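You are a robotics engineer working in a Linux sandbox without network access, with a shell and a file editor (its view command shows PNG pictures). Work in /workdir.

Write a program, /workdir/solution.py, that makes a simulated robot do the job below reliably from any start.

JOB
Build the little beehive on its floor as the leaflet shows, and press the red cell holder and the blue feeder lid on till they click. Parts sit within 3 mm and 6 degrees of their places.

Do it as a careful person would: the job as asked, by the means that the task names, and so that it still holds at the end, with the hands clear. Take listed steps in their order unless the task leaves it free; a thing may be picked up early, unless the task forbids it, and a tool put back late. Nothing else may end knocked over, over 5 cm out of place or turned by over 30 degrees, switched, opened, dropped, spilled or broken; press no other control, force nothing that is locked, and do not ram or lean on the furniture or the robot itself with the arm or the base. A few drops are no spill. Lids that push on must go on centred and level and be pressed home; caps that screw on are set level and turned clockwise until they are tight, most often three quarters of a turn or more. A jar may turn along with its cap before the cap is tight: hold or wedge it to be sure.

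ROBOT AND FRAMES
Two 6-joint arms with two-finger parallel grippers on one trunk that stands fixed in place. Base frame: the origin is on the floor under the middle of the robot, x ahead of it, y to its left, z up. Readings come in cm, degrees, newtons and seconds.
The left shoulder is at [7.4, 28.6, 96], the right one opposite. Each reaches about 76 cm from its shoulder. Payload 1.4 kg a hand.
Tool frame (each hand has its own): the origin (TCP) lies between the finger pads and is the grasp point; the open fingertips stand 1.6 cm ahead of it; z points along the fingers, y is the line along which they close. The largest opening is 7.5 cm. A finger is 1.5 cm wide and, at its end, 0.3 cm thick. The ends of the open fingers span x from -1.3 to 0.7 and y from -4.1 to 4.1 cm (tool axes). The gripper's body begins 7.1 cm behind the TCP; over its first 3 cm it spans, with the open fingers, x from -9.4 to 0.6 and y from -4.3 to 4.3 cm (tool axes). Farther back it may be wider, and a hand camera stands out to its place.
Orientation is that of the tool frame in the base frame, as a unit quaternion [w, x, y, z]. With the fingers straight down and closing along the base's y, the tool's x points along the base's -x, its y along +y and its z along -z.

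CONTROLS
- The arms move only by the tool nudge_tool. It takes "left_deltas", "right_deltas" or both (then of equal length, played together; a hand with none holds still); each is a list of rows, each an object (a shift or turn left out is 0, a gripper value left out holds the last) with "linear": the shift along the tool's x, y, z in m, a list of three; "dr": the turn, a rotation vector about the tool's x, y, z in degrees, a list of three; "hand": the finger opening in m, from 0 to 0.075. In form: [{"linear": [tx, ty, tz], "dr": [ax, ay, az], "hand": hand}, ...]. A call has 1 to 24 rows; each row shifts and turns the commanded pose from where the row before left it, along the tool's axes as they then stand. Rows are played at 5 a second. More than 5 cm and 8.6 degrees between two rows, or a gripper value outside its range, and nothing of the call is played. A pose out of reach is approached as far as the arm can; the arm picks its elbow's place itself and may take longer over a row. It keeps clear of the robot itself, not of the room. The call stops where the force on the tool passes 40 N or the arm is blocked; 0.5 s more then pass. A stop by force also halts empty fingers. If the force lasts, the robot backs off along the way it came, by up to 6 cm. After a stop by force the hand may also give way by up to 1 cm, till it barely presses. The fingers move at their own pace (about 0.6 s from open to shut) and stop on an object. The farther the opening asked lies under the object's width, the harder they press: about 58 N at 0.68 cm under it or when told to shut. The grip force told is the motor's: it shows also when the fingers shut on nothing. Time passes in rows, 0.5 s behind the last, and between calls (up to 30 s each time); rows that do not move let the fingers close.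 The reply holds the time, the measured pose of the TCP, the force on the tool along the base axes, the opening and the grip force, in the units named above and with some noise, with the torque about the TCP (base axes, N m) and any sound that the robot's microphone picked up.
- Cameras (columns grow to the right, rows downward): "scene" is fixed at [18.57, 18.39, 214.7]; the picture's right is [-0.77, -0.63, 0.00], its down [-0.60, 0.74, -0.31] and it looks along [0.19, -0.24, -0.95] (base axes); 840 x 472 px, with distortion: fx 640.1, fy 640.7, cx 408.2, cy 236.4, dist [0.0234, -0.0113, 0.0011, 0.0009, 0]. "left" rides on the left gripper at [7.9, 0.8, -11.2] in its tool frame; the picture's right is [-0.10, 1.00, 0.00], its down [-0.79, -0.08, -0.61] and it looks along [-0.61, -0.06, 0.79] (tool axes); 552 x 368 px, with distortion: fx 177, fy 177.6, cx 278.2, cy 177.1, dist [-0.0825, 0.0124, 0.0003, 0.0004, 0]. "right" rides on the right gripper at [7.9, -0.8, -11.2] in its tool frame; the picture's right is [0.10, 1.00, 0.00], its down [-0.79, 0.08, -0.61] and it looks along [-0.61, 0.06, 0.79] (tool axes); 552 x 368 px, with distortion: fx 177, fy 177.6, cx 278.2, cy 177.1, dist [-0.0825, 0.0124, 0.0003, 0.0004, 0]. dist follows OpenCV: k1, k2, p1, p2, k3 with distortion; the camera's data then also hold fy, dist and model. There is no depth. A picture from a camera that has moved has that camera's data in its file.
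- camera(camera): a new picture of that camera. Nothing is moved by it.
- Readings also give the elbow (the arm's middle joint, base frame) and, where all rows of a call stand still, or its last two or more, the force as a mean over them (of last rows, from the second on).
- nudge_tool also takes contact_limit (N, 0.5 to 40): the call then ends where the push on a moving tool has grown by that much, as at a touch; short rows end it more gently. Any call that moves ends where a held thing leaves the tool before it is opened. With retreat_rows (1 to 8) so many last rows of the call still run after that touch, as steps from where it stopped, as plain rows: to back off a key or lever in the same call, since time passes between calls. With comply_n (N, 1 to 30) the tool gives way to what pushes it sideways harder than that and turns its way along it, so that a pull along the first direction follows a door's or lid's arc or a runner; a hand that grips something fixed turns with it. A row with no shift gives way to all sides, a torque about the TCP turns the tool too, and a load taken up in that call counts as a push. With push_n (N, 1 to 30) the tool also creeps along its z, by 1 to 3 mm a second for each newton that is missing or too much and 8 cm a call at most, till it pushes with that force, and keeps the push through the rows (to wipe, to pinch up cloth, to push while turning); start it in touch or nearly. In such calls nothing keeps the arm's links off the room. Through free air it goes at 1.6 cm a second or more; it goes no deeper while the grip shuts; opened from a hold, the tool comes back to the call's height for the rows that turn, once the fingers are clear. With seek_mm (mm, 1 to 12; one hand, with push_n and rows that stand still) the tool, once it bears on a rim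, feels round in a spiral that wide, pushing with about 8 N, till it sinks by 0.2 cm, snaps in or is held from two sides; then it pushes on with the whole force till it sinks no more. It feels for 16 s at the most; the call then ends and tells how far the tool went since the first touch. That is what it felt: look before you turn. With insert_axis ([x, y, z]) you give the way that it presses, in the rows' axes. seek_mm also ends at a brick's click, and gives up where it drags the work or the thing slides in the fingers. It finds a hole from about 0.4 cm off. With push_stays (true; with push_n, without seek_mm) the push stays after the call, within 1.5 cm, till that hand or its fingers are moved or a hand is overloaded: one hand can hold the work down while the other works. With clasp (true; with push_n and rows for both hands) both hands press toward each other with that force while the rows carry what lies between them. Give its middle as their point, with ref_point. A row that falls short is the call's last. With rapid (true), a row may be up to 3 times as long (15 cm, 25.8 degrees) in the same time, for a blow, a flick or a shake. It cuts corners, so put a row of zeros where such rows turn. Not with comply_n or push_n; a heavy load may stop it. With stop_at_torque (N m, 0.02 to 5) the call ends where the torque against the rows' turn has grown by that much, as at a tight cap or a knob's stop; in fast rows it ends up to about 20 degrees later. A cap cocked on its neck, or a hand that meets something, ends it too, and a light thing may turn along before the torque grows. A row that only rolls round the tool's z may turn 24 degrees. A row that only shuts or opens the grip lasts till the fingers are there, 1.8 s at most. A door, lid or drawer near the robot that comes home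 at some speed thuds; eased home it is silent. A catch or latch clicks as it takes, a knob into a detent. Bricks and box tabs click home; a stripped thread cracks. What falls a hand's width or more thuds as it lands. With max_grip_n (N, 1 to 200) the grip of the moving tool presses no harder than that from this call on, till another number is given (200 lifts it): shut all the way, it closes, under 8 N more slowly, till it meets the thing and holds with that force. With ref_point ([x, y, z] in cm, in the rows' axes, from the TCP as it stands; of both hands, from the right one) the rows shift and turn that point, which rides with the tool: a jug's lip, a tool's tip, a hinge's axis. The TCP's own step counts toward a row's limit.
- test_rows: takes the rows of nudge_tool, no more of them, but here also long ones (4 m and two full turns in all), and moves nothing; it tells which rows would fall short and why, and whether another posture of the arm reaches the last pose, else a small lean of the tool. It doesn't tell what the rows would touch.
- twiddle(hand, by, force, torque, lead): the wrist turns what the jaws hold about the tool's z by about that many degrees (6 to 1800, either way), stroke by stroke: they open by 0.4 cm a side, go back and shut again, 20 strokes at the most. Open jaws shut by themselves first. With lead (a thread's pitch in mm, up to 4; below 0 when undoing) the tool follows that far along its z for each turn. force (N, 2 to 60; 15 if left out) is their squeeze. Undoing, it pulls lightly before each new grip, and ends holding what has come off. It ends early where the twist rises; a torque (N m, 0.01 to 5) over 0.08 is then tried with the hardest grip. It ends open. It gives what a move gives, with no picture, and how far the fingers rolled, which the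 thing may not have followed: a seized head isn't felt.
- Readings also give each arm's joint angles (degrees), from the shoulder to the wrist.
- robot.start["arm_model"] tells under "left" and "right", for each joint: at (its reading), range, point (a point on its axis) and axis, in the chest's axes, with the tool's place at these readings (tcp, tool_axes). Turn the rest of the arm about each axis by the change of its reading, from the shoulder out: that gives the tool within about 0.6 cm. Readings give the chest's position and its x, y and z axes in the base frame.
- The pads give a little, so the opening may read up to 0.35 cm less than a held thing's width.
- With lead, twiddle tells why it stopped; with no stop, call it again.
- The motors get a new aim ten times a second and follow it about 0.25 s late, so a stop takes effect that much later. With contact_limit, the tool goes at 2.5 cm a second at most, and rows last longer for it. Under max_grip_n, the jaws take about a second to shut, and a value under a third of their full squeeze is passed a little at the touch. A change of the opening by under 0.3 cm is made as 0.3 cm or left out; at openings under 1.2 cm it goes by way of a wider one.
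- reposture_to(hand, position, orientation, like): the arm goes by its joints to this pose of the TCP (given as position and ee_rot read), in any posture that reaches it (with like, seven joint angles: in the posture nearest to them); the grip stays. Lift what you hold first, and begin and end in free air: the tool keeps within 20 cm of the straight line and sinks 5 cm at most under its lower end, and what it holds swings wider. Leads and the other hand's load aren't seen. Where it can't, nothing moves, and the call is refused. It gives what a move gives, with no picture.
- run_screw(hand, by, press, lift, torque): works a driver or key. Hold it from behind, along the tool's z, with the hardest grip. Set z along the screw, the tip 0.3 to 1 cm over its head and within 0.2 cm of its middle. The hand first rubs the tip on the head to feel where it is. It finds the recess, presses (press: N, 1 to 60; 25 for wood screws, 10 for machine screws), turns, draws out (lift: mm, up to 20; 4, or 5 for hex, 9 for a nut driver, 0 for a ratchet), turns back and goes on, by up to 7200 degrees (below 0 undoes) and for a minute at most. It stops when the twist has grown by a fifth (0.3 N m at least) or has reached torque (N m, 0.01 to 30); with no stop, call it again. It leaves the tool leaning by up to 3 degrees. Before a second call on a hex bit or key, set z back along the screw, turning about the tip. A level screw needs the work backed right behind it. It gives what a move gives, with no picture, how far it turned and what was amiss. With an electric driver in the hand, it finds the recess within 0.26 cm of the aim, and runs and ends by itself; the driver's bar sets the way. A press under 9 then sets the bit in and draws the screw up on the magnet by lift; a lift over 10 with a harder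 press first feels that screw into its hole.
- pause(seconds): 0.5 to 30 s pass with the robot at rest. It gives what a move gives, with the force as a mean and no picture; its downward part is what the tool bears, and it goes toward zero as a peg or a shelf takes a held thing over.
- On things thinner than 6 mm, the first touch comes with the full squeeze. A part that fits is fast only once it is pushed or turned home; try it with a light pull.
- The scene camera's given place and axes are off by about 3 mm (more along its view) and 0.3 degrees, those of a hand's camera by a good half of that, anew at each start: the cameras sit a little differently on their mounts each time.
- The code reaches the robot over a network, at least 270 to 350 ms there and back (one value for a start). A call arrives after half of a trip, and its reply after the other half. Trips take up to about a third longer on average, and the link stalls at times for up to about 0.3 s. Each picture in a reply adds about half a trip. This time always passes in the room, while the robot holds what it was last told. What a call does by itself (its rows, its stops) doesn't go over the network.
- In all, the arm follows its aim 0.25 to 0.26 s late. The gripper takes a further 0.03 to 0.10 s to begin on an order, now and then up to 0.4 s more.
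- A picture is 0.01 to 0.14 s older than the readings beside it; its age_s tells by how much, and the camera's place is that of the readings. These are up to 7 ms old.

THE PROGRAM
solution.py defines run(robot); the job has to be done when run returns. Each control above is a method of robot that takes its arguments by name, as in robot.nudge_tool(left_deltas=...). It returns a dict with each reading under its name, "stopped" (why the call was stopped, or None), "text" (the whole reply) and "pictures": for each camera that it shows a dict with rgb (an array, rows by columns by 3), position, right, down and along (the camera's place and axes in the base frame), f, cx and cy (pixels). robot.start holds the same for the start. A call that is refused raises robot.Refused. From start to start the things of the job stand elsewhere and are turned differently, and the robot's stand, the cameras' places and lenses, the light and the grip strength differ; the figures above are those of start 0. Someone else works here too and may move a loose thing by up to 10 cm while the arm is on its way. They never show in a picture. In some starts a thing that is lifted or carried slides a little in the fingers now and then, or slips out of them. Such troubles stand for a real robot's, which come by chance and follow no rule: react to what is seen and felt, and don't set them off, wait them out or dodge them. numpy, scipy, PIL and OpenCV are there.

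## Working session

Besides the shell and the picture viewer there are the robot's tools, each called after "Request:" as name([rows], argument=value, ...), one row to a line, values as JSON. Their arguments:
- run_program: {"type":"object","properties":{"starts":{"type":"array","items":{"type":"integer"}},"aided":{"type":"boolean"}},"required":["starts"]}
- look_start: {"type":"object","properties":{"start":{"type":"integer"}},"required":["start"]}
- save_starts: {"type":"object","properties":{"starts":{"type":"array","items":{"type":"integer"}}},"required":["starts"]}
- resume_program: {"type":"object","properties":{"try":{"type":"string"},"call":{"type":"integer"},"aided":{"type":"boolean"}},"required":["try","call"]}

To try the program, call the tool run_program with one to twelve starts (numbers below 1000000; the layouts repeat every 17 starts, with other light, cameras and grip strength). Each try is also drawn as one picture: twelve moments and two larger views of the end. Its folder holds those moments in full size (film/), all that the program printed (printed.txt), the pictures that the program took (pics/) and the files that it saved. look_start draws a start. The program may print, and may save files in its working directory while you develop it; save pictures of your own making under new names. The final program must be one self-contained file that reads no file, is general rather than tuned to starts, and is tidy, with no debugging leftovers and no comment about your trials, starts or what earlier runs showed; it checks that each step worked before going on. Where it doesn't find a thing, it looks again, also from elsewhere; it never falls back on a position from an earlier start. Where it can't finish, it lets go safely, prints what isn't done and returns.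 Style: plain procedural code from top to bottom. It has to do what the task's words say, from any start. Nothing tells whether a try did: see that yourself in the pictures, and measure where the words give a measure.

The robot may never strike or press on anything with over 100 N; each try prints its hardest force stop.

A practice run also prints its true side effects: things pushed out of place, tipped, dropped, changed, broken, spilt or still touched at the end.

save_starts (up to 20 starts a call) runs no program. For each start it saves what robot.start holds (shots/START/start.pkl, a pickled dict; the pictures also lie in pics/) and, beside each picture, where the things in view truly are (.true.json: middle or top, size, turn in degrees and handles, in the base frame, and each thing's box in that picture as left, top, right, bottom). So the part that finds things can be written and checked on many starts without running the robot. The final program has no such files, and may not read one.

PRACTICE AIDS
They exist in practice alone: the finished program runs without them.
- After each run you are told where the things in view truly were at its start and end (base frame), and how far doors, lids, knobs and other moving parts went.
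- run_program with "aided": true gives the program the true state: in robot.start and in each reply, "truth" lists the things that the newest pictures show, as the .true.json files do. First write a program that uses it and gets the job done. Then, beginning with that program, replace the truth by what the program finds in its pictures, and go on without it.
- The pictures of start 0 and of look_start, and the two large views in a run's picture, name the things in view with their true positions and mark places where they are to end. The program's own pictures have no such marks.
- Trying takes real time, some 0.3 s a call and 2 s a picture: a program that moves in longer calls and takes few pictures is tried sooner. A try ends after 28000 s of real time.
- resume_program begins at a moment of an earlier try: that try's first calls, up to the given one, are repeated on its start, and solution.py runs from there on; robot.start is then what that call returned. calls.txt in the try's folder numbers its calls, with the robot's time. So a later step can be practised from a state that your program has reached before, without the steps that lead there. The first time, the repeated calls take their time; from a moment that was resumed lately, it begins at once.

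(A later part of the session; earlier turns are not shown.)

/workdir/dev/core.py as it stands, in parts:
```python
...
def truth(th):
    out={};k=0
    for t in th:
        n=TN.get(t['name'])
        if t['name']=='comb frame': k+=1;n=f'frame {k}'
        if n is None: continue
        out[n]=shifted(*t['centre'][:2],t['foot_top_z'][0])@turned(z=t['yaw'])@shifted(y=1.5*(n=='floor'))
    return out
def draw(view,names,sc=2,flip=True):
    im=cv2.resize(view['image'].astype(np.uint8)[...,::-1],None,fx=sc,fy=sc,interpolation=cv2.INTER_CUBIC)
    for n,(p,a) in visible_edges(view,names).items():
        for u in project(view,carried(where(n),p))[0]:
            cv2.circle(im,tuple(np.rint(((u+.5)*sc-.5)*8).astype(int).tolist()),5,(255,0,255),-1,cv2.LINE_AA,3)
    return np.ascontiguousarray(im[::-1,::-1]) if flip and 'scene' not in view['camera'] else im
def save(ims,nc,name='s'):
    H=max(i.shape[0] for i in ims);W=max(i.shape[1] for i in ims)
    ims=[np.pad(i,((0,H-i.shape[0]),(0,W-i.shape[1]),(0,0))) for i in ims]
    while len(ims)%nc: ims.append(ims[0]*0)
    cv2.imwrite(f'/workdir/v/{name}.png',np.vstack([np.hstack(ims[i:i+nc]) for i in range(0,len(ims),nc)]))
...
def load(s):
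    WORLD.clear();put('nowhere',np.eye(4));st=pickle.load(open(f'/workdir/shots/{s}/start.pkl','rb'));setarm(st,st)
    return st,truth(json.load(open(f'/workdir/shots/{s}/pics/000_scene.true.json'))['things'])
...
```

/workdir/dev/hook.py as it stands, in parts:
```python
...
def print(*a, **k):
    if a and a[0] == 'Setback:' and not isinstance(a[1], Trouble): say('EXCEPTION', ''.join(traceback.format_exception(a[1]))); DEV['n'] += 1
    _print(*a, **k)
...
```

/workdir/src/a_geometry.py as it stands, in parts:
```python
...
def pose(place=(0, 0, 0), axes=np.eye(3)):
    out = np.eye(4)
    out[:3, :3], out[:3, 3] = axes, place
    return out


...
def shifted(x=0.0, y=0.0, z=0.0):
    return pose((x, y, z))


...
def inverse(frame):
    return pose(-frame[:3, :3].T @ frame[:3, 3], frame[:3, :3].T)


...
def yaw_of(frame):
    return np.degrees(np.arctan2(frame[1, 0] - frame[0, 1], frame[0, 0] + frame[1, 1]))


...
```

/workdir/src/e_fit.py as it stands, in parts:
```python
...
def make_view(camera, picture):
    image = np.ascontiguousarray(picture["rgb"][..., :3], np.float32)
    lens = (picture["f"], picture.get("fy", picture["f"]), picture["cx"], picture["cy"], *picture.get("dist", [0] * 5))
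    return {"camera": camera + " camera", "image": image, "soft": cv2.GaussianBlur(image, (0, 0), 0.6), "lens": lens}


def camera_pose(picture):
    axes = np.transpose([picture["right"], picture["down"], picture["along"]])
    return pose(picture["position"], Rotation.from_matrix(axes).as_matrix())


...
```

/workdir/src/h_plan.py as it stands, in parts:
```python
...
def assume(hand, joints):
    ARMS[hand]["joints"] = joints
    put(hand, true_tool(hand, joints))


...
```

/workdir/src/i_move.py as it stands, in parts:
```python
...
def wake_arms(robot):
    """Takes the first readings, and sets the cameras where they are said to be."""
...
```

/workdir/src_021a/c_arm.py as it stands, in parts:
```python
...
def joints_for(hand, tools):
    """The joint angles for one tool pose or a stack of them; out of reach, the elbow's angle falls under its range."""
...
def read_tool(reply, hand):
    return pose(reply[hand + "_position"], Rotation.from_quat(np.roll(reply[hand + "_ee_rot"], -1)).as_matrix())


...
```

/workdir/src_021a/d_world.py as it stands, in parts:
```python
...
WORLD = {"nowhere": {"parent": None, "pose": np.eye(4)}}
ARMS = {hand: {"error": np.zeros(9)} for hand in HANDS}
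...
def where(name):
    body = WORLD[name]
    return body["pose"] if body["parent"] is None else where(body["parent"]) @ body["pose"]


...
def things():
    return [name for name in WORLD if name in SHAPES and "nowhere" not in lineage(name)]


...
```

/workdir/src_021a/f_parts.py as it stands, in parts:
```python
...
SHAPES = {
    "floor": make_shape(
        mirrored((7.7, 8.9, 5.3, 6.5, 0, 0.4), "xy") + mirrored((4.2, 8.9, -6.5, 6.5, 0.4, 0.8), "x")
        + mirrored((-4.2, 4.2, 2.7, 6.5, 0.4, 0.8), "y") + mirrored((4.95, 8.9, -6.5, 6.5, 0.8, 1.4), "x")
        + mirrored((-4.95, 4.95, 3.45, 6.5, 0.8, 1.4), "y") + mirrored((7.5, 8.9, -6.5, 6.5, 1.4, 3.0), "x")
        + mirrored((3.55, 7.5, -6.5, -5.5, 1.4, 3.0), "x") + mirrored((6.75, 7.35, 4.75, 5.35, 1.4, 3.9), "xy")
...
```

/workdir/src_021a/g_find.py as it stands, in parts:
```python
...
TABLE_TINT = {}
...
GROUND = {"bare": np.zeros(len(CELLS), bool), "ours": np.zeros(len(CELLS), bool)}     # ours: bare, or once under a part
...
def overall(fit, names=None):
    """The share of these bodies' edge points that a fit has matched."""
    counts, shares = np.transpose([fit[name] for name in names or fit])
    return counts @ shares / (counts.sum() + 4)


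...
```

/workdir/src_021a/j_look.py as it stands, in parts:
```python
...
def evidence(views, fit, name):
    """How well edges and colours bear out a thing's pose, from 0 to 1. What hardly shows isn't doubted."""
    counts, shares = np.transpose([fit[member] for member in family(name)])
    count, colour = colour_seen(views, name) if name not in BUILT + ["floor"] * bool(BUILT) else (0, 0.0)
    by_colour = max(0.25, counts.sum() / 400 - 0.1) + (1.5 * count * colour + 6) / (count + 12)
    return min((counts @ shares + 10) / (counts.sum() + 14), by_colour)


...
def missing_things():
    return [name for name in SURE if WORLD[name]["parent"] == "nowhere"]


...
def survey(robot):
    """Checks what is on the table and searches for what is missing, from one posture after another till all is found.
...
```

```bash
cd /workdir && cat src/h_plan.py
```

```text
# ----------------------------------------------------------------------------------------------------------- planning
# Choices are weighed by costs; BARRED or more means that it can't be done.

BARRED = 100.0
REGRASP = 14.0          # above this cost a part is set down and taken anew, where that is cheaper
REST = {"left": np.array([15.0, -32, 110, 78, 0, 0]), "right": np.array([-15.0, -32, 110, 78, 0, 0])}
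WAY_ROOM = 3.5          # that a brisk move keeps from everything
MOST_INWARD = 72.0      # the swing at which an arm meets the trunk
SHUNNED = {hand: [] for hand in HANDS}      # postures in which a step has failed, each with its cost
OPENINGS = {}                               # what best_opening has worked out
TRUNK = make_shape([(-20, 14, -50, 50, 0, 97), (-20, 12, -14, 14, 97, 160)], spacing=20)


def skin(hulls, spacing):
    """Points all over these convex pieces."""
    points = []
    for face in np.vstack([hull["faces"] for hull in hulls]):
        count = int(np.ceil(length(face - np.roll(face, 1, axis=0)).max() / spacing))
        points += [(i, j, count - i - j) @ face / count for i in range(count + 1) for j in range(count + 1 - i)]
    points = np.array(points)
    spread = np.unique(np.round(points / spacing), axis=0, return_index=True)[1]
    return np.vstack([points[spread]] + [hull["corners"] for hull in hulls])


FINGER_SKIN = np.vstack([skin(FINGER_HULLS[:1], 0.5), skin(FINGER_HULLS[1:], 1.2)])
PALM_SKIN = skin(PALM_HULLS + CAMERA_HULLS, 2.0)
ROUGH_SKINS = skin(FINGER_HULLS, 4.0), skin(PALM_HULLS + CAMERA_HULLS, 4.0)
HAND_CORNERS = np.vstack([PALM_HULLS[0]["corners"], CAMERA_HULLS[0]["corners"]])
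LINK_SKINS = {index: skin([LINK_HULLS[index]], spacing) for index, spacing in ((2, 6.0), (3, 3.5))}
HAND_MARGINS = np.r_[np.tile(0.07 * (1.6 - FINGER_SKIN[:, 2]), 2), np.full(len(PALM_SKIN), 1.0)]


def hand_points(opening, finger=FINGER_SKIN, palm=PALM_SKIN):
    finger = finger + (0, opening / 2, 0)
    return np.vstack([finger, finger * (1, -1, 1), palm])


def hand_room(tool, opening, names):
    """The least room, up to 1 cm, that the hand has beyond its margins."""
    points = carried(tool, hand_points(opening))
    room = min(1.0, np.min(points[:, 2] - np.minimum(HAND_MARGINS, 0.75)) - TABLE + 0.1)
    for name in names:
        local = into(where(name), points)
        near = outside_bounds(SHAPES[name], local) < HAND_MARGINS + room
        if near.any():
            room = min(room, np.min(depth_outside(SHAPES[name], local[near]) - HAND_MARGINS[near]))
    return room


def crowding(hand, tool, opening, names):
    """The cost of the nearness of a hand and its forearm to these things."""
    room = hand_room(tool, opening, names)
    if room < -0.15:
        return BARRED * (1 - room)
    frames = joint_frames(hand, joints_to_read(hand, tool))
    forearm = np.vstack([carried(frames[index], points) for index, points in LINK_SKINS.items()])
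    gap = min([gaps_to(name, where(name), forearm) for name in names] + [forearm[:, 2].min() - TABLE])
    return BARRED if gap < 1.5 else 8 * max(0.3 - room, 0) + 1 - room + max(4 - gap, 0)


def strain(hand, tools, placing=False):
    """The cost of tool poses for the arm's joints and for coming near to the trunk or the table. A stretched arm is
    unsteady, which matters most in placing."""
    joints = joints_to_read(hand, tools)
    room = np.minimum(joints - JOINT_LOW, JOINT_HIGH - joints)
    room[..., 0] = np.minimum(room[..., 0], MOST_INWARD + joints[..., 0] * np.sign(ARM_FOOT[hand][1]))
    nearest = np.min(tools[..., ::2, :3] @ HAND_CORNERS.T, axis=-1) + tools[..., ::2, 3]
    room = np.concatenate([room, nearest - (TRUNK["high"][0], TABLE)], axis=-1)
    tight = np.maximum(1 - room[..., :7] / (40, 40, 60, 18, 70, 35, 10), 0)
    stretched = (60 if placing else 8) * np.maximum(1 - room[..., 2] / 40, 0) ** 2
    shunned = sum(cost * np.maximum(1 - length(joints - posture) / 30, 0) for posture, cost in SHUNNED[hand])
    barred = BARRED * (room < (5, 5, 16, 4, 8, 6, 3.5, 0.5)).any(axis=-1)
    return tight ** 2 @ (3, 3, 6, 2, 3, 3, 5) + stretched + shunned + barred


def lifting_strain(hand, name, tools, placing=False):
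    """The cost of holding a part with these tool poses and of lifting it from there."""
    lifted = strain(hand, shifted(z=max(PARTS[name]["lift"], 2.5) + 2) @ tools)
    rolled = is_round(name) & (np.abs(tools[..., 2, 1]) > 0.3)
    return strain(hand, tools, placing) + np.where(lifted < BARRED, lifted / 2, lifted) + BARRED * rolled


def grasp_strain(hand, name, frames, placing=False):
    """The cost of holding a part at these poses, for each of its grasps, in the turn that suits the arm best."""
    part = PARTS[name]
    tools = frames[..., None, None, :, :] @ part["turns"][:, None] @ part["grasps"]
    return lifting_strain(hand, name, tools, placing).min(axis=-2) + part["costs"]


def holder_of(name):
    return WORLD[name]["parent"] if WORLD[name]["parent"] in HANDS else None


def tool_for(name, frame):
    """The pose of the tool that brings the part it holds to this pose."""
    return frame @ inverse(WORLD[name]["pose"])


def rough_cost(name, starts, goals):
    """The cost of taking a part from start to goal poses in one grasp, whatever stands in the way."""
    costs = [0.6 * grasp_strain(hand, name, starts) + grasp_strain(hand, name, goals, True) for hand in HANDS]
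    return np.min(costs, axis=(0, -1))


def others_than(name):
    return [other for other in things() if name not in lineage(other)]


def slanted(grasps, skew, lean):
    """The grasps, turned about the part's upright and leant aside, with the fingertips kept in their place."""
    out = turned(z=skew) @ grasps @ turned(x=lean)
    out[..., 3] += (grasps - out) @ (0, 0, 1.6, 1)
    return out


def best_opening(hand, tool, width, slant):
    """The cost of a hand's nearness to things as it stands round a part, and the opening for that."""
    key = hash((hand, tool.tobytes(), width, *(where(name).tobytes() for name in things())))
    if key not in OPENINGS:
        wide = min(width + 2.4 + slant / 15, 7.5)
        OPENINGS[key] = min((crowding(hand, tool, opening, things()) + wide - opening, opening)
                            for opening in np.maximum(wide - np.array([0, 0.8, 1.4]), width + 0.7))
    return OPENINGS[key]


def best_grasp(name, goal, slants=((0, 0),)):
    """The best plan to take a part to the goal with one of these pairs of skew and lean; None if there is none. A part
    that is taken at a slant comes to lie squarely in the fingers."""
    part = PARTS[name]
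    square = part["turns"][:, None] @ part["grasps"]
    grasps = np.concatenate([slanted(square, *slant) for slant in slants], axis=1)
    slant_of, widths = np.repeat(np.abs(slants), len(part["widths"]), axis=0), np.tile(part["widths"], len(slants))
    own_costs = np.tile(part["costs"], len(slants)) + slant_of @ (1 / 6, 1 / 4)
    square = np.tile(square, (1, len(slants), 1, 1))
    tools = where(name) @ grasps, goal @ square
    costs = [np.array([lifting_strain(hand, name, tools[end], end) + own_costs for hand in HANDS]) for end in (0, 1)]
    openings = {}
    while True:
        totals = 0.6 * costs[0].min(axis=1) + costs[1].min(axis=1)
        side, index = np.unravel_index(totals.argmin(), totals.shape)
        if totals[side, index] >= BARRED / 2:
            return None
        keys = [(end, side, costs[end][side, :, index].argmin(), index) for end in (0, 1)]
        hand, width, slant = HANDS[side], widths[index], slant_of[index].sum()
        if all(key in openings for key in keys):
            return {"cost": totals[side, index], "hand": hand, "opening": openings[keys[0]], "width": width,
                    "grasp": grasps[keys[0][2], index], "square": square[keys[0][2], index], "slant": slant}
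        end, _, way, _ = key = next(key for key in keys if key not in openings)
        tool = tools[end][way, index]
        if end == 0:
            cost, openings[key] = best_opening(hand, tool, width, slant)
        else:
            cost, openings[key] = crowding(hand, tool, width + 0.7, others_than(name)), None
        costs[end][side, way, index] += cost


def best_placing(name, goal):
    """The cost and the tool's pose to put a held part at the goal, in the turn that suits the arm best."""
    hand, tools = holder_of(name), tool_for(name, goal @ PARTS[name]["turns"])
    costs = lifting_strain(hand, name, tools, True)
    costs += [crowding(hand, tool, ARMS[hand]["width"] + 0.7, others_than(name)) for tool in tools]
    return costs.min(), tools[costs.argmin()]


def plan_grasp(name, goal):
    """The hand, grasp and opening to take a part to the goal; at a slant only if no hand can take it squarely."""
    if name not in loose_things() or best_grasp(name, where(name)):
        return best_grasp(name, goal)
    skews = range(-45, 46, 15) if is_standing(name) and not is_round(name) else [0]
    return best_grasp(name, goal, list(itertools.product(skews, (0, -7, 7, -14, 14))))


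def moving_cost(name, goal):
    """The cost of bringing a part to the goal in one grasp, from the hand or from where it lies."""
    if holder_of(name):
        return best_placing(name, goal)[0]
    plan = plan_grasp(name, goal)
    return plan["cost"] if plan else BARRED


def seating_cost(name):
    """The cost of bringing a part to its seat in one square grasp."""
    if holder_of(name):
        return best_placing(name, seat_of(name))[0]
    plan = best_grasp(name, seat_of(name))
    return plan["cost"] if plan else BARRED


def fetching_cost(name, spot, site):
    """The cost of taking a part from this spot to its seat, with the hive at that site built up to it. If it lies on
    its side there, the cost of standing it up."""
    now, cost = dict(WORLD), 0
    put(name, spot)
    if not is_standing(name):
        cost = moving_cost(name, settled(name, RESTS[name][0]))
    elif name in ORDER:
        put("floor", site)
        for earlier in ORDER[len(BUILT):ORDER.index(name)]:
            put(earlier, seat_of(earlier), PARTS[earlier]["carrier"])
        cost = seating_cost(name)
    WORLD.update(now)
    return cost


def footprint(name, margin):
    low, high = SHAPES[name]["low"] - margin, SHAPES[name]["high"] + margin
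    return corners(*(np.linspace(low[i], high[i], int((high[i] - low[i]) / 1.5) + 2) for i in (0, 1)), (0.5,))


def table_poses(xs, ys, turns):
    return np.array([shifted(x, y, TABLE) @ turned(z=turn) for x, y, turn in corners(xs, ys, turns)])


def spread_over(frames, points):
    return np.einsum("nij,mj->nmi", frames[:, :3, :3], points) + frames[:, None, :3, 3]


def gaps_to(name, frame, points):
    """How near each set of points comes to a thing at that pose."""
    return outside_bounds(SHAPES[name], into(frame, points)).min(axis=-1)


def table_cost(points, room):
    """The cost of each set of points for lying off the table, or with less than this room from anything unknown."""
    known = known_cells(things()) | GROUND["ours"]
    clear = (known | (off_table(CELLS) > -1.5)).reshape(90, -1).astype(np.uint8)
    clear = cv2.morphologyEx(clear, cv2.MORPH_CLOSE, np.ones((3, 3)))
    gaps = cell_values(cv2.distanceTransform(clear, cv2.DIST_L2, 5), points).min(axis=-1)
    free = (cell_values(known, points) & (off_table(points) < -0.5)).all(axis=-1)
    return BARRED * ~free + np.maximum(room - gaps, 0) ** 2 / 4


def site_points(sites):
    """The table that the hive needs at these poses of its floor."""
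    return spread_over(sites, np.vstack([footprint("floor", 0.3), footprint("roof", 0.3)]))


def unlike(frames, costs, shift, turn):
    """The indices of these poses by rising cost, leaving out what is barred and what is much like an earlier one."""
    costs, turns = costs.copy(), np.array([yaw_of(frame) for frame in frames])
    while costs.size and costs.min() < BARRED:
        index = costs.argmin()
        near = length((frames - frames[index])[:, :2, 3]) < shift
        costs[near & (abs(wrapped(turns - turns[index])) < turn)] = np.inf
        yield index


def building_cost(site, set_aside):
    """The cost of all grasps that it takes to build the hive at a site, with some small parts taken out of the way."""
    now = dict(WORLD)
    for name in set_aside:
        forget(name)
    cost = 0 if np.allclose(site, where("floor")) else moving_cost("floor", site)
    put("floor", site)
    for name in ORDER:
        if cost < BARRED:
            direct = seating_cost(name) if name in things() else BARRED
            put(name, seat_of(name), PARTS[name]["carrier"])
            regrasp = 2 if name in set_aside else 5 if name in SMALL else 12
            cost += direct if direct < REGRASP else min(direct, seating_cost(name) / 1.6 + regrasp)
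    WORLD.update(now)
    return cost


def choose_site():
    """Where the hive is best built, and the small parts that lie in the way there."""
    sites = table_poses(np.arange(32, 60, 2), np.arange(-18, 15, 2), range(0, 360, 15))
    sites = np.vstack([where("floor")[None], sites])
    points, costs, in_way = site_points(sites), np.r_[0, np.full(len(sites) - 1, 4.0)], {}
    for name in others_than("floor"):
        gaps = gaps_to(name, where(name), points)
        if name in SMALL:
            in_way[name] = gaps < 1.5
            costs += np.where(in_way[name], 2.5, 0.3 * np.maximum(4 - gaps, 0))
        elif WORLD[name]["parent"] is None:
            costs += np.where(gaps < 1, BARRED, 0.6 * np.maximum(4 - gaps, 0))
    costs[1:] += table_cost(points[1:], 8)
    costs[0] = min(costs[0], 10)
    rough, free = costs.copy(), np.flatnonzero(costs < BARRED)
    rough[free[1:]] += rough_cost("floor", sites[0], sites[free[1:]])
    for name in ("grille", "block", "box", FRAMES[0], FRAMES[2], "dummy", "crown", "lid", "roof"):
        seats = sites[free] @ seat_in_hive(name)
        at_seat = np.min([grasp_strain(hand, name, seats, True) for hand in HANDS], axis=(0, -1))
        direct = rough_cost(name, where(name), seats) if name in things() else at_seat
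        rough[free] += np.minimum(direct, at_seat + 9) * (1.7 if name in IN_STAND else 1) / 1.5
    best = np.inf, 0
    for count, index in enumerate(itertools.islice(unlike(sites, rough, 5, 25), 30)):
        if count < 6 or best[0] > BARRED:
            cost = costs[index] + building_cost(sites[index], [name for name in in_way if in_way[name][index]])
            best = min(best, (cost, index))
    return sites[best[1]], [name for name in in_way if in_way[name][best[1]]]


def choose_spot(name, site, on_side=False):
    """A free pose on the table, off the hive's site, that a part can be put at. Best is one from which it can be taken
    straight to its seat; else one that is unlike its present pose will do. None if there is no such pose. A tipped part
    that can't be stood up at once goes on its side first."""
    part, hand = PARTS[name], holder_of(name)
    if not (hand or plan_grasp(name, where(name))):
        return None
    turns = np.arange(0, 360, 45) if on_side else np.arange(0, 360 / len(part["turns"]), 22.5)
    spots = table_poses(np.arange(22, 68, 2), np.arange(-46, 47, 2), turns)
    points = spread_over(spots, footprint(name, 0.3))
    gaps = np.min([gaps_to(other, where(other), points) for other in others_than(name)]
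                  + [gaps_to(other, site, points) - 1 for other in ("floor", "roof")], axis=0)
    costs = table_cost(points, 14) + np.where(gaps > 1.5, 0.5 * np.maximum(7 - gaps, 0), BARRED)
    rest = shifted(z=-TABLE) @ RESTS[name][on_side]
    goals = spots[costs < BARRED] @ turned(z=yaw_of(rest)) if on_side else site @ seat_in_hive(name)
    spots, costs = spots[costs < BARRED] @ rest, costs[costs < BARRED]
    if hand:
        rough = lifting_strain(hand, name, tool_for(name, spots[:, None] @ part["turns"]), True).min(axis=1)
    else:
        away = length((spots - where(name))[:, :2, 3])
        alike = np.abs(spots - where(name))[:, :2, :2].max(axis=(1, 2)) * (on_side or not part["round"]) + away / 12
        costs += 20 * (alike < 0.5)
        rough = np.minimum(rough_cost(name, where(name), spots), BARRED / 3 + away / 3)
    rough += np.minimum(rough_cost(name, spots, goals), BARRED / 4)
    best = BARRED, None
    for count, index in enumerate(itertools.islice(unlike(spots, costs + rough, 3, 20), 90)):
        if count < 12 or best[0] > BARRED / 3 * (1 + on_side / 2):
            cost = costs[index] + moving_cost(name, spots[index])
            if cost < best[0]:
                cost += min(fetching_cost(name, spots[index], site), BARRED / 3 * (1 + on_side / 2))
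                best = min(best, (cost, spots[index]), key=lambda pair: pair[0])
    if best[1] is None and not on_side and tilt_of(where(name)) > 45 and len(RESTS[name]) > 1:
        return choose_spot(name, site, True)
    return best[1]


def other_hand(hand):
    return HANDS[hand == "left"]


def held_by(hand):
    return [name for name in things() if hand in lineage(name)]


def hand_and_load(hand):
    """Points on a hand and on what it holds, in the tool's axes."""
    tool = inverse(where(hand))
    load = [carried(tool @ where(name), SHAPES[name]["points"][::1 + len(SHAPES[name]["points"]) // 90])
            for name in held_by(hand)]
    return np.vstack([hand_points(ARMS[hand]["opening"] if load else 7.5, *ROUGH_SKINS)] + load)


def is_clear(hand):
    """Whether a hand and its load are well away from the table and the things on it."""
    points = carried(where(hand), hand_and_load(hand))
    gaps = [gaps_to(name, where(name), points) for name in things() if hand not in lineage(name)]
    return min(gaps + [points[:, 2].min() - TABLE]) > 2


def way_room(hand, postures, other_hulls):
    """For each posture: how near it comes to things, to the trunk and to the other arm, and how high it is above the
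    table."""
    points = spread_over(np.array([true_tool(hand, joints) for joints in postures]), hand_and_load(hand))
    frames = np.array([joint_frames(hand, joints) for joints in postures])
    whole = np.hstack([points] + [spread_over(frames[:, index], part) for index, part in LINK_SKINS.items()])
    to_things = [gaps_to(name, where(name), whole) for name in things() if hand not in lineage(name)]
    to_trunk = depth_outside(TRUNK, whole.reshape(-1, 3)).reshape(len(postures), -1).min(axis=1)
    to_arm = [(into(frame, whole) @ hull["planes"][:, :3].T + hull["planes"][:, 3]).max(axis=2).min(axis=1) - 1.5
              for hull, frame in other_hulls]
    swing = max(map(size_of, held_by(hand)), default=0) / 12        # how far a load may be off its way
    gaps = np.min(to_things + [to_trunk + 99], axis=0) - swing, to_trunk, np.min(to_arm, axis=0)
    return np.array(gaps), points[..., 2].min(axis=1) - TABLE


def way_cost(gaps, heights):
    touches = np.vstack([gaps, heights]) < 0.5
    return np.sum(np.maximum(WAY_ROOM - gaps, 0) ** 2) + 20 * touches.sum() + np.maximum(11 - heights, 0).sum() / 5


def postures_along(hand, corners_of_way, shift, turn):
    """Postures along straight joint moves, no more than about a shift and a turn of the tool apart."""
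    postures = []
    for first, second in zip(corners_of_way, corners_of_way[1:]):
        tools = [tool_at(hand, joints) for joints in np.linspace(first, second, 7)]
        steps = np.array([step_between(*pair) for pair in zip(tools, tools[1:])])
        count = 6 * max(length(steps[:, :3]).max() / shift, length(steps[:, 3:]).max() / turn)
        postures += list(np.linspace(first, second, max(1, int(np.ceil(count))) + 1)[1:])
    return postures


def plan_way(hand, goal):
    """The cost and the corners, in joint angles, of the clearest way from the arm's posture to the goal."""
    start, hulls = ARMS[hand]["joints"], robot_hulls(other_hand(hand))
    best = np.inf, None
    for first, second, drawn_in in sorted(itertools.product((0, 12, 28), (0, 12, 28), (0, 0.45)), key=sum):
        vias = [np.clip(end + rise * np.array([0, -1, 0, 1, 0, 0]), JOINT_LOW + 3, JOINT_HIGH - 3)
                for end, rise in ((start, first), (goal, second))]
        vias[1:1] = [(1 - drawn_in) * (vias[0] + vias[1]) / 2 + drawn_in * REST[hand]] if drawn_in else []
        effort = (first + second + 60 * drawn_in) / 20
        if effort < best[0]:
            way = [start, *vias, goal]
            gaps, heights = way_room(hand, [start, *postures_along(hand, way, 3, 12), goal], hulls)
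            gaps[1] += max(WAY_ROOM - gaps[1, [0, -1]].min(), 0)      # as near to the trunk as the ends are will do
            best = min(best, (effort + way_cost(gaps[:, 1:], heights[1:]), way), key=lambda pair: pair[0])
    return best


def assume(hand, joints):
    ARMS[hand]["joints"] = joints
    put(hand, true_tool(hand, joints))


def is_in_way(other, goal):
    """Whether the way of one arm to a posture would be clearer with the other arm parked."""
    hand, now = other_hand(other), ARMS[other]["joints"]
    cost = plan_way(hand, goal)[0]
    if cost < 1 or np.abs(now - REST[other]).max() < 5:
        return False
    assume(other, REST[other])
    cost -= plan_way(hand, goal)[0]
    assume(other, now)
    return cost > 1


def plan_watch(worker, name, drop):
    """The posture from which the other hand's camera best sees a part in the worker's hand come down by drop."""
    hand, now = other_hand(worker), {side: ARMS[side]["joints"] for side in HANDS}
    hulls, eye = robot_hulls(worker), where(hand + " camera")
    assume(worker, joints_to_read(worker, shifted(z=-drop) @ where(worker)))
    hulls += robot_hulls(worker)
    low, high = np.maximum(SHAPES[name]["low"], (-99, -99, PARTS[name]["rims"][-1]["key"][2])), SHAPES[name]["high"]
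    points = carried(where(name), corners(*np.linspace(low, np.minimum(high, (99, 99, low[2] + 2.5)), 4).T))
    target, best_range = points.mean(axis=0), 19 + 0.35 * length(high - low)
    options = corners(np.arange(-180, 180, 15), (25, 40, 55, 70), (-80, -40, 0, 40, 80))
    sights = np.tile([tool_pose(target, *option) for option in options], (4, 1, 1))
    ranges = np.repeat(best_range + np.array([0, 4, 9, 16]), len(options))
    tools = sights @ turned(y=6) @ shifted(*-WORLD[hand + " camera"]["pose"][:3, 3])
    tools[:, :3, 3] -= ranges[:, None] * sights[:, :3, 2]
    tools, ranges = np.vstack([tools, where(hand)[None]]), np.r_[ranges, length(target - eye[:3, 3])]
    lines = np.vstack([sights[:, :3, 2], unit(target - eye[:3, 3])])
    alike = lines @ unit(target - where(worker + " camera")[:3, 3])
    costs = strain(hand, tools) / 2 + np.abs(ranges - best_range) / 4 + 4 * alike ** 2 + 6 * (lines[:, 2] + 0.65) ** 2
    costs[-1] += -0.8 if lines[-1] @ eye[:3, 2] > 0.7 else BARRED
    best = BARRED / 2, REST[hand]
    for index in np.argsort(costs)[:300]:
        if costs[index] < best[0]:
            joints = joints_to_read(hand, tools[index])
            gaps, heights = way_room(hand, [joints], hulls)
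            if min(gaps.min(), heights[0] - 2) > 3:
                assume(hand, joints)
                hidden = robot_hides(hand + " camera", points) | things_hide(hand + " camera", points, loose_things())
                cost = costs[index] + 8 * hidden.mean() + 3 * way_cost(gaps - 1, heights)
                best = min(best, (cost, joints), key=lambda pair: pair[0])
    for side in HANDS:
        assume(side, now[side])
    return best[1]
```

```bash
cd /workdir && ls runs/021_start26/pics | head -24 | tr '\n' ' '; cat runs/021_start26/pics/$(ls runs/021_start26/pics | grep json | head -4 | tail -1); echo; head -30 runs/021_start26/calls.txt | tr '\n' ';'; echo; cat dev/core.py; cat src/d_world.py
```

```text
000_left.json 000_left.png 000_right.json 000_right.png 000_scene.json 000_scene.png 006_scene.json 006_scene.png 007_left.json 007_left.png 008_right.json 008_right.png 015_scene.json 015_scene.png 016_left.json 016_left.png 017_right.json 017_right.png 024_scene.json 024_scene.png 025_left.json 025_left.png 026_right.json 026_right.png {"position": [6.81, -70.68, 138.22], "right": [0.8118, -0.5839, 0.0], "down": [-0.3784, -0.526, -0.7617], "along": [0.4447, 0.6183, -0.648], "f": 640.4, "cx": 408.2, "cy": 236.4, "fy": 640.9, "dist": [0.0234, -0.0113, 0.0011, 0.0009, 0], "model": "radial", "age_s": 0.136}
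1 0.2 s test_rows;2 4.6 s nudge_tool;3 5.0 s test_rows;4 8.7 s nudge_tool;5 9.1 s camera;6 9.6 s camera;7 10.2 s camera;8 25.0 s test_rows;9 28.0 s nudge_tool;10 28.4 s test_rows;11 31.5 s nudge_tool;12 31.9 s camera;13 32.4 s camera;14 33.0 s camera;15 42.6 s test_rows;16 45.4 s nudge_tool;17 45.8 s test_rows;18 48.8 s nudge_tool;19 49.1 s camera;20 49.6 s camera;21 50.1 s camera;22 58.9 s test_rows;23 62.2 s nudge_tool;24 62.6 s test_rows;25 65.8 s nudge_tool;26 66.2 s camera;27 66.7 s camera;28 67.2 s camera;29 76.2 s nudge_tool;30 77.5 s nudge_tool;
import sys,glob,pickle,json,time
sys.path.insert(0,'/workdir/dev')
for f in sorted(glob.glob('/workdir/src/*.py')): exec(compile(open(f).read(),f,'exec'))
np.set_printoptions(precision=2,suppress=True,linewidth=170)
TN={'hive floor':'floor','floor grille':'grille','entrance block':'block','brood box':'box','dummy board':'dummy','crown board':'crown','feeder dish':'dish','feeder cup':'cup','hive roof':'roof','queen cell holder':'holder','feeder lid':'lid','frame stand':'stand'}
def truth(th):
    out={};k=0
    for t in th:
        n=TN.get(t['name'])
        if t['name']=='comb frame': k+=1;n=f'frame {k}'
        if n is None: continue
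        out[n]=shifted(*t['centre'][:2],t['foot_top_z'][0])@turned(z=t['yaw'])@shifted(y=1.5*(n=='floor'))
    return out
def draw(view,names,sc=2,flip=True):
    im=cv2.resize(view['image'].astype(np.uint8)[...,::-1],None,fx=sc,fy=sc,interpolation=cv2.INTER_CUBIC)
    for n,(p,a) in visible_edges(view,names).items():
        for u in project(view,carried(where(n),p))[0]:
            cv2.circle(im,tuple(np.rint(((u+.5)*sc-.5)*8).astype(int).tolist()),5,(255,0,255),-1,cv2.LINE_AA,3)
    return np.ascontiguousarray(im[::-1,::-1]) if flip and 'scene' not in view['camera'] else im
def save(ims,nc,name='s'):
    H=max(i.shape[0] for i in ims);W=max(i.shape[1] for i in ims)
    ims=[np.pad(i,((0,H-i.shape[0]),(0,W-i.shape[1]),(0,0))) for i in ims]
    while len(ims)%nc: ims.append(ims[0]*0)
    cv2.imwrite(f'/workdir/v/{name}.png',np.vstack([np.hstack(ims[i:i+nc]) for i in range(0,len(ims),nc)]))
def setarm(r,st):
    for h in HANDS:
        ARMS[h].update(joints=read_joints(r,h),opening=r[h+'_opening']);put(h,tool_at(h,ARMS[h]['joints']))
        WORLD[h+' camera']={'parent':h,'pose':inverse(tool_at(h,read_joints(st,h)))@camera_pose(st['pictures'][h])}
    put('scene camera',camera_pose(st['pictures']['scene']))
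def plot(series,title='',W=300,H=220):
    im=np.full((H,W,3),255,np.uint8);lo=min(np.min(s) for s in series);hi=max(np.max(s) for s in series)+1e-6;n=max(len(s) for s in series)
    for s,c in zip(series,[(0,0,0),(0,0,255),(255,0,0),(0,160,0),(200,0,200),(0,140,255)]):
        P=np.c_[10+np.arange(len(s))*(W-20)/max(1,n-1),H-10-(np.array(s)-lo)/(hi-lo)*(H-35)].astype(np.int32)
        cv2.polylines(im,[P],False,c,1,cv2.LINE_AA)
        for p in P: cv2.circle(im,tuple(p.tolist()),1,c,-1)
    cv2.putText(im,f'{title} {lo:.2f}..{hi:.2f}',(5,15),0,.45,(0,0,0),1);cv2.rectangle(im,(0,0),(W-1,H-1),(128,128,128));return im
def load(s):
    WORLD.clear();put('nowhere',np.eye(4));st=pickle.load(open(f'/workdir/shots/{s}/start.pkl','rb'));setarm(st,st)
    return st,truth(json.load(open(f'/workdir/shots/{s}/pics/000_scene.true.json'))['things'])
import copy
_LOGS={}
def getlog(run):
    if run not in _LOGS: _LOGS[run]=pickle.load(open(f'/workdir/runs/{run}/log.pkl','rb'))
    return _LOGS[run]
def looks(run): return [e for e in getlog(run) if e[0]=='look']
def restore(run,call,after=True):
    e=next(e for e in looks(run) if e[1]>=call);W,A=copy.deepcopy(e[4 if after else 3])[:2]
    WORLD.clear();WORLD.update(W)
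    if len(e[3])>2: TABLE_TINT.update(e[4][2]);BUILT[:]=e[4][3]
    for g in getlog(run):
        if g[0]=='ground' and g[1]<=e[1]+3:
            GROUND.update(g[2])
    if 'outline' in GROUND and 'seen' in GROUND:
        now=dict(WORLD);g=next(g for g in getlog(run) if g[0]=='ground');WORLD.update(g[3][0]);GROUND['ours']=known_cells(others_than('leaflet'));WORLD.update(now)
    for h in HANDS: ARMS[h].clear();ARMS[h].update(A[h])
    V=[]
    for c,cam,meta in e[2]:
        f=picfile(run,c);assert cam in f;V.append(make_view(cam,{**meta,'rgb':cv2.imread(f)[...,::-1]}))
    return V,e
def crop(view,point,half=60,sc=5,names=None):
    u=np.rint(project(view,np.array([point],float))[0][0]).astype(int);out=[]
    for ns in ([],) if names is None else ([],names):
        im=np.pad(draw(view,ns,sc,False),((300*sc,)*2,(300*sc,)*2,(0,0)));x,y=(np.clip(u,-150,700)+300)*sc
        im=im[y-half*sc*3//4:y+half*sc*3//4,x-half*sc:x+half*sc];out.append(np.ascontiguousarray(im[::-1,::-1]) if 'scene' not in view['camera'] else im)
    return out

_PF={}
def picfile(run,c):
    if run not in _PF:
        calls=[p[0] for e in looks(run) for p in e[2]]+[e[1] for e in getlog(run) if e[0]=='pic']
        allc=[int(l.split()[0]) for l in open(f'/workdir/runs/{run}/calls.txt') if l.split()[-1]=='camera' or 'camera' in l]
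        fs=sorted((f for f in glob.glob(f'/workdir/runs/{run}/pics/*.png') if '/000_' not in f),key=lambda f:int(f.split('/')[-1].split('_')[0]))
        _PF[run]=dict(zip(allc[::-1],fs[::-1]))
    return _PF[run][c]


# -------------------------------------------------------------------------------------------------------------- world
# WORLD holds what the program believes: each body's pose, relative to its parent where it has one. A held part is a
# child of its hand, a part that is built in is a child of the part that carries it, and a thing that has yet to be
# found is a child of "nowhere".

WORLD = {"nowhere": {"parent": None, "pose": np.eye(4)}}
ARMS = {hand: {"error": np.zeros(9)} for hand in HANDS}
RANDOM = np.random.default_rng(0)


class Trouble(Exception):
    """A step has not worked."""


def where(name):
    body = WORLD[name]
    return body["pose"] if body["parent"] is None else where(body["parent"]) @ body["pose"]


def put(name, frame, parent=None):
    WORLD[name] = {"parent": parent, "pose": frame if parent is None else inverse(where(parent)) @ frame}


def forget(name):
    put(name, where(name), "nowhere")


def lineage(name):
    return [] if name is None else [name] + lineage(WORLD[name]["parent"])


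def things():
    return [name for name in WORLD if name in SHAPES and "nowhere" not in lineage(name)]


def loose_things():
    return [name for name in things() if WORLD[name]["parent"] is None and name != "floor"]


def true_tool(hand, joints):
    """Where the tool truly is at these readings. An arm's error is six joint angles and a shift."""
    error = ARMS[hand]["error"]
    return shifted(*error[6:]) @ tool_at(hand, joints + error[:6])


def joints_to_read(hand, tool):
    error = ARMS[hand]["error"]
    return joints_for(hand, shifted(*-error[6:]) @ tool) - error[:6]


def corners(x, y, z):
    return np.array(list(itertools.product(x, y, z)), float)


def make_hull(points):
    hull = ConvexHull(points)
    return {"corners": points[hull.vertices], "planes": np.unique(np.round(hull.equations, 4), axis=0),
            "faces": points[hull.simplices]}


# The hand in the tool's axes; a finger as it stands on the side of +y with the grip shut.
FINGER_NECK = corners((-2.6, 0.65), (0, 0.58), (-1.2,))
FINGER_HULLS = [make_hull(np.vstack([corners((-0.35, 0.65), (0, 0.2), (1.6,)), FINGER_NECK])),
                make_hull(np.vstack([FINGER_NECK, corners((-6.0, 0.65), (0, 2.3), (-5.4,)),
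                                     corners((-7.5, 0.65), (0, 2.3), (-7.2,))]))]
PALM_HULLS = [make_hull(corners((-9.4, 0.65), (-4.3, 4.3), (-10.1, -6.4))),
              make_hull(corners((-7.4, -1.4), (-3.0, 3.0), (-19.0, -10.1)))]
CAMERA_HULLS = [make_hull(corners((6.8, 10.2), (-2.2, 2.2), (-13.6, -10.0))),
                make_hull(corners((-1.4, 8.0), (-1.2, 1.2), (-14.5, -12.0)))]
LINK_HULLS = {1: make_hull(corners((-4.5, 4.5), (-5.0, 5.0), (-4.0, 31.0))),
              2: make_hull(corners((-9.5, -2.0), (-4.0, 4.0), (-4.0, 28.0))),
              3: make_hull(corners((-8.5, 3.5), (-3.5, 3.5), (-3.0, 10.5)))}


def robot_hulls(hand, with_camera=True):
    """The arm's convex pieces, each with its pose."""
    tool, half = where(hand), ARMS[hand]["opening"] / 2
    frames = joint_frames(hand, ARMS[hand]["joints"])
    pieces = [(hull, frames[index]) for index, hull in LINK_HULLS.items()]
    pieces += [(hull, tool) for hull in PALM_HULLS + (CAMERA_HULLS if with_camera else [])]
    return pieces + [(hull, tool @ np.diag([1, side, 1, 1]) @ shifted(y=half))
                     for hull in FINGER_HULLS for side in (-1, 1)]


def hull_hides(hull, eye, points, grown):
    normals, offsets = hull["planes"][:, :3], hull["planes"][:, 3] - grown
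    rates = (points - eye) @ normals.T
    shares = -(normals @ eye + offsets) / np.where(np.abs(rates) < 1e-9, 1e-9, rates)
    return np.where(rates < 0, shares, 0).max(axis=1) < np.minimum(np.where(rates >= 0, shares, 1).min(axis=1), 1)


def robot_hides(camera, points):
    eye = where(camera)[:3, 3]
    hidden = np.zeros(len(points), bool)
    for hand in HANDS:
        own = hand in lineage(camera)
        for hull, frame in robot_hulls(hand, with_camera=not own):
            hidden |= hull_hides(hull, into(frame, eye), into(frame, points), 0.15 if own else 0.4)
    return hidden


def things_hide(camera, points, names):
    eye = where(camera)[:3, 3]
    hidden = np.zeros(len(points), bool)
    for name in names:
        frame = where(name)
        hidden |= first_hit(SHAPES[name], into(frame, eye), into(frame, points), -0.02) < 1
    return hidden
```

Request:
save_starts(starts=[26,37])

```text
shots/26: start.pkl, pics/000_scene.true.json, pics/000_right.true.json, pics/000_left.true.json
shots/37: start.pkl, pics/000_scene.true.json, pics/000_right.true.json, pics/000_left.true.json
```

View /workdir/runs/021_start26/pics/015_scene.png

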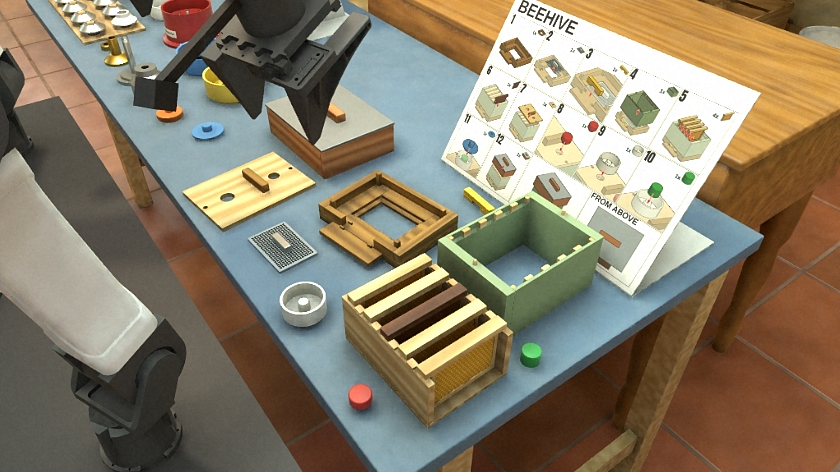

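```bash
cd /workdir/dev && cat > rs.py <<'E'
# replay the surveys of a run from its saved pictures
from core import *
import re
def setup(run,start):
    st=pickle.load(open(f'/workdir/shots/{start}/start.pkl','rb'))
    T=truth(json.load(open(f'/workdir/shots/{start}/pics/000_scene.true.json'))['things'])
    fs=sorted((f for f in glob.glob(f'/workdir/runs/{run}/pics/*.png') if '/000_' not in f),key=lambda f:int(f.split('/')[-1].split('_')[0]))
    return st,T,fs
def pic(f): return {**json.load(open(f[:-3]+'json')),'rgb':cv2.imread(f)[...,::-1]}
class R:
    Refused=KeyError
    def __init__(s,st,fs): s.start=st;s.fs=list(fs);s.k=0
    def camera(s,camera):
        f=s.fs[s.k];s.k+=1;assert camera in f,(camera,f);p=pic(f)
        if camera!='scene':
            st=s.start;cam=inverse(read_tool(st,camera))@camera_pose(st['pictures'][camera])
            chest=pose(st["chest position"], np.transpose(st["chest axes"])) @ shifted(z=-96)
            assume(camera,joints_for(camera,inverse(chest)@camera_pose(p)@inverse(cam)));ARMS[camera]['opening']=7.5
        return {'pictures':{camera:p}}
if __name__=='__main__':
    import core
    st,T,fs=setup(sys.argv[1],sys.argv[2]);r=R(st,fs)
    G=core.__dict__
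    G['travel']=lambda *a,**k:None
    VS=[]
    def tv(robot,cameras):
        ps=[(c,robot.camera(camera=c)['pictures'][c]) for c in cameras];v=[make_view(c,p) for c,p in ps];VS.append(v);return v
    G['take_views']=tv
    f0=G['find']
    def f(v,n,*a):
        s=f0(v,n,*a);print('find',n,len(v),f'{s:.2f}',WORLD[n]['parent'],where(n)[:3,3],f'{yaw_of(where(n)):.0f}', T[n][:3,3] if n in T else '');return s
    G['find']=f
    fv=G['fit_views']
    def g(v,s,b=1):
        fit=fv(v,s,b);print('fit',f'{overall(fit):.2f}',{n:round(float(evidence(v,fit,n)),2) for n in fit if n in SHAPES and WORLD[n]['parent'] is None});return fit
    G['fit_views']=g
    wake_arms(r);survey(r)
    print('missing',missing_things())
    pickle.dump((VS,dict(WORLD),ARMS,GROUND,TABLE_TINT),open('/tmp/rs.pkl','wb'))
    v=VS[-1];save([draw(v[0],things(),1),draw(v[1],things(),1),draw(v[2],things(),1)],2)
E
export OMP_NUM_THREADS=1 OPENBLAS_NUM_THREADS=1; time python rs.py 021_start26 26
```

```text
find leaflet 1 0.12 nowhere [0. 0. 0.] 0 
find roof 1 0.13 nowhere [0. 0. 0.] 0 [54.9 20.6 74. ]
find crown 1 0.07 nowhere [0. 0. 0.] 0 [36.  15.3 74. ]
find floor 1 0.25 None [50.05 -4.97 74.  ] -79 [49.78 -5.64 74.  ]
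find stand 1 0.62 None [ 38.85 -29.45  74.  ] -88 [ 38.6 -29.9  74. ]
find box 1 0.64 None [ 56.61 -26.91  74.  ] 2 [ 56.3 -27.5  74. ]
fit 0.84 {'floor': 0.8, 'stand': 0.87, 'box': 0.86}
find leaflet 3 0.38 None [ 68.2 -17.   74. ] -89 
find roof 3 0.60 None [55.06 21.19 74.  ] 91 [54.9 20.6 74. ]
find crown 3 0.52 None [36.14 15.77 74.  ] 7 [36.  15.3 74. ]
find grille 3 0.64 None [33.92 -0.67 74.  ] 93 [33.7 -0.9 74. ]
find dish 3 0.77 None [ 30.19 -14.1   74.  ] 21 [ 29.9 -14.6  74. ]
find lid 3 0.83 None [37.81 37.4  74.  ] 2 [37.6 36.8 74. ]
find block 3 0.53 None [64.56 -9.92 74.  ] 86 [ 64.3 -10.5  74. ]
find holder 3 0.87 None [ 28.57 -30.71  74.  ] 2 [ 28.3 -31.2  74. ]
find cup 3 0.86 None [ 49.27 -37.73  74.  ] 15 [ 49.  -38.3  74. ]
fit 0.87 {'roof': 0.96, 'crown': 0.96, 'floor': 0.82, 'stand': 0.85, 'box': 0.88, 'grille': 0.82, 'dish': 0.87, 'lid': 0.79, 'block': 0.9, 'holder': 0.96, 'cup': 0.96}
missing []
real	0m18.662s
user	0m18.153s
sys	0m0.496s
```

```bash
cd /workdir/dev && sed -i "s/^    wake_arms(r);survey(r)/    if len(sys.argv)>3: G['RANDOM']=np.random.default_rng(int(sys.argv[3]))\n    wake_arms(r);survey(r)/" rs.py && export OMP_NUM_THREADS=1 OPENBLAS_NUM_THREADS=1; seq 1 10 | xargs -P2 -I{} sh -c 'python rs.py 021_start26 26 {} > /tmp/rs{}.txt 2>&1'; for i in $(seq 1 10); do echo "seed $i: $(grep '^find' /tmp/rs$i.txt | awk '{printf "%s/%s:%s ", $2,$3,$4}') $(tail -1 /tmp/rs$i.txt)"; done; sed -n 1,200p ../src/f_parts.py | grep -n -i -B1 -A6 "leaflet" | head -60
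```

```text
seed 1: leaflet/1:0.36 roof/1:0.02 crown/1:0.10 floor/1:0.24 stand/1:0.62 box/1:0.72 roof/3:0.56 crown/3:0.50 grille/3:0.66 dish/3:0.77 lid/3:0.85 block/3:0.52 holder/3:0.89 cup/3:0.88  missing []
seed 2: leaflet/1:0.09 roof/1:0.12 crown/1:0.12 floor/1:0.25 stand/1:0.61 box/1:0.65 leaflet/3:0.15 roof/3:0.56 crown/3:0.47 grille/3:0.65 dish/3:0.76 lid/3:0.86 block/3:0.51 holder/3:0.88 cup/3:0.87 leaflet/3:0.12 leaflet/3:0.44  missing []
seed 3: leaflet/1:0.39 roof/1:0.03 crown/1:0.09 floor/1:0.09 stand/1:0.60 box/1:0.24 roof/3:0.21 crown/3:0.33 floor/3:0.14 box/3:0.50 grille/3:0.33 dish/3:0.76 lid/3:0.86 block/3:0.17 holder/3:0.88 cup/3:0.83 roof/3:0.33 floor/3:0.34 grille/3:0.71 block/3:0.52 roof/3:0.12 roof/3:0.57  missing []
seed 4: leaflet/1:0.32 roof/1:0.06 crown/1:0.12 floor/1:0.15 stand/1:0.66 box/1:0.71 roof/3:0.46 crown/3:0.43 floor/3:0.17 grille/3:0.64 dish/3:0.75 lid/3:0.87 block/3:0.54 holder/3:0.87 cup/3:0.85 floor/3:0.33  missing []
seed 5: leaflet/1:0.17 roof/1:0.12 crown/1:0.12 floor/1:0.15 stand/1:0.57 box/1:0.62 leaflet/3:0.32 roof/3:0.44 crown/3:0.40 floor/3:0.33 grille/3:0.61 dish/3:0.76 lid/3:0.84 block/3:0.56 holder/3:0.89 cup/3:0.86  missing []
seed 6: leaflet/1:0.36 roof/1:0.05 crown/1:0.09 floor/1:0.16 stand/1:0.61 box/1:0.67 roof/3:0.46 crown/3:0.42 floor/3:0.33 grille/3:0.66 dish/3:0.74 lid/3:0.85 block/3:0.55 holder/3:0.90 cup/3:0.85  missing []
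seed 7: leaflet/1:0.36 roof/1:0.06 crown/1:0.13 floor/1:0.26 stand/1:0.69 box/1:0.65 roof/3:0.54 crown/3:0.53 grille/3:0.63 dish/3:0.77 lid/3:0.85 block/3:0.53 holder/3:0.88 cup/3:0.85  missing []
seed 8: leaflet/1:0.39 roof/1:0.02 crown/1:0.12 floor/1:0.27 stand/1:0.63 box/1:0.70 roof/3:0.55 crown/3:0.53 grille/3:0.65 dish/3:0.76 lid/3:0.84 block/3:0.53 holder/3:0.90 cup/3:0.86  missing []
seed 9: leaflet/1:0.32 roof/1:0.03 crown/1:0.16 floor/1:0.13 stand/1:0.59 box/1:0.61 roof/3:0.49 crown/3:0.49 floor/3:0.34 grille/3:0.66 dish/3:0.75 lid/3:0.85 block/3:0.55 holder/3:0.87 cup/3:0.85  missing []
seed 10: leaflet/1:0.31 roof/1:0.06 crown/1:0.05 floor/1:0.16 stand/1:0.60 box/1:0.66 roof/3:0.55 crown/3:0.45 floor/3:0.33 grille/3:0.66 dish/3:0.75 lid/3:0.85 block/3:0.55 holder/3:0.90 cup/3:0.86  missing []
42-        + mirrored((7.9, 8.5, 5.4, 6.3, 7.9, 8.2), "xy")),
43:    "leaflet": make_shape([(-21, 21, 0, 14, 0, 0.1)], spacing=0.8),
44-    "sheet": make_shape([(-21, 21, 0, 29.7, 0, 0.2)], spacing=0.8)}
45-IN_STAND = {name: shifted(x, 0, 1.2) for name, x in zip(FRAMES + ["dummy"], (-6.8, -3.4, 3.4, 6.8, 0))}
46:COMES_WITH = {"stand": IN_STAND, "leaflet": {"sheet": shifted(z=0.8) @ turned(x=59)}}
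47-
48-
49-def finger_outline(opening):
50-    """Points along the edges at which a hand's camera sees its own fingers against the room."""
51-    knots = np.array([(-4.4, 0.09, -3.4), (-1.58, -0.05, 0.02), (-0.35, -0.03, 1.49), (0.65, 0.03, 1.6),
52-                      (0.65, 0.24, 1.6), (0.6, 0.75, -1.08), (0.72, 2.0, -4.39)]) + (0, opening / 2, 0)
```

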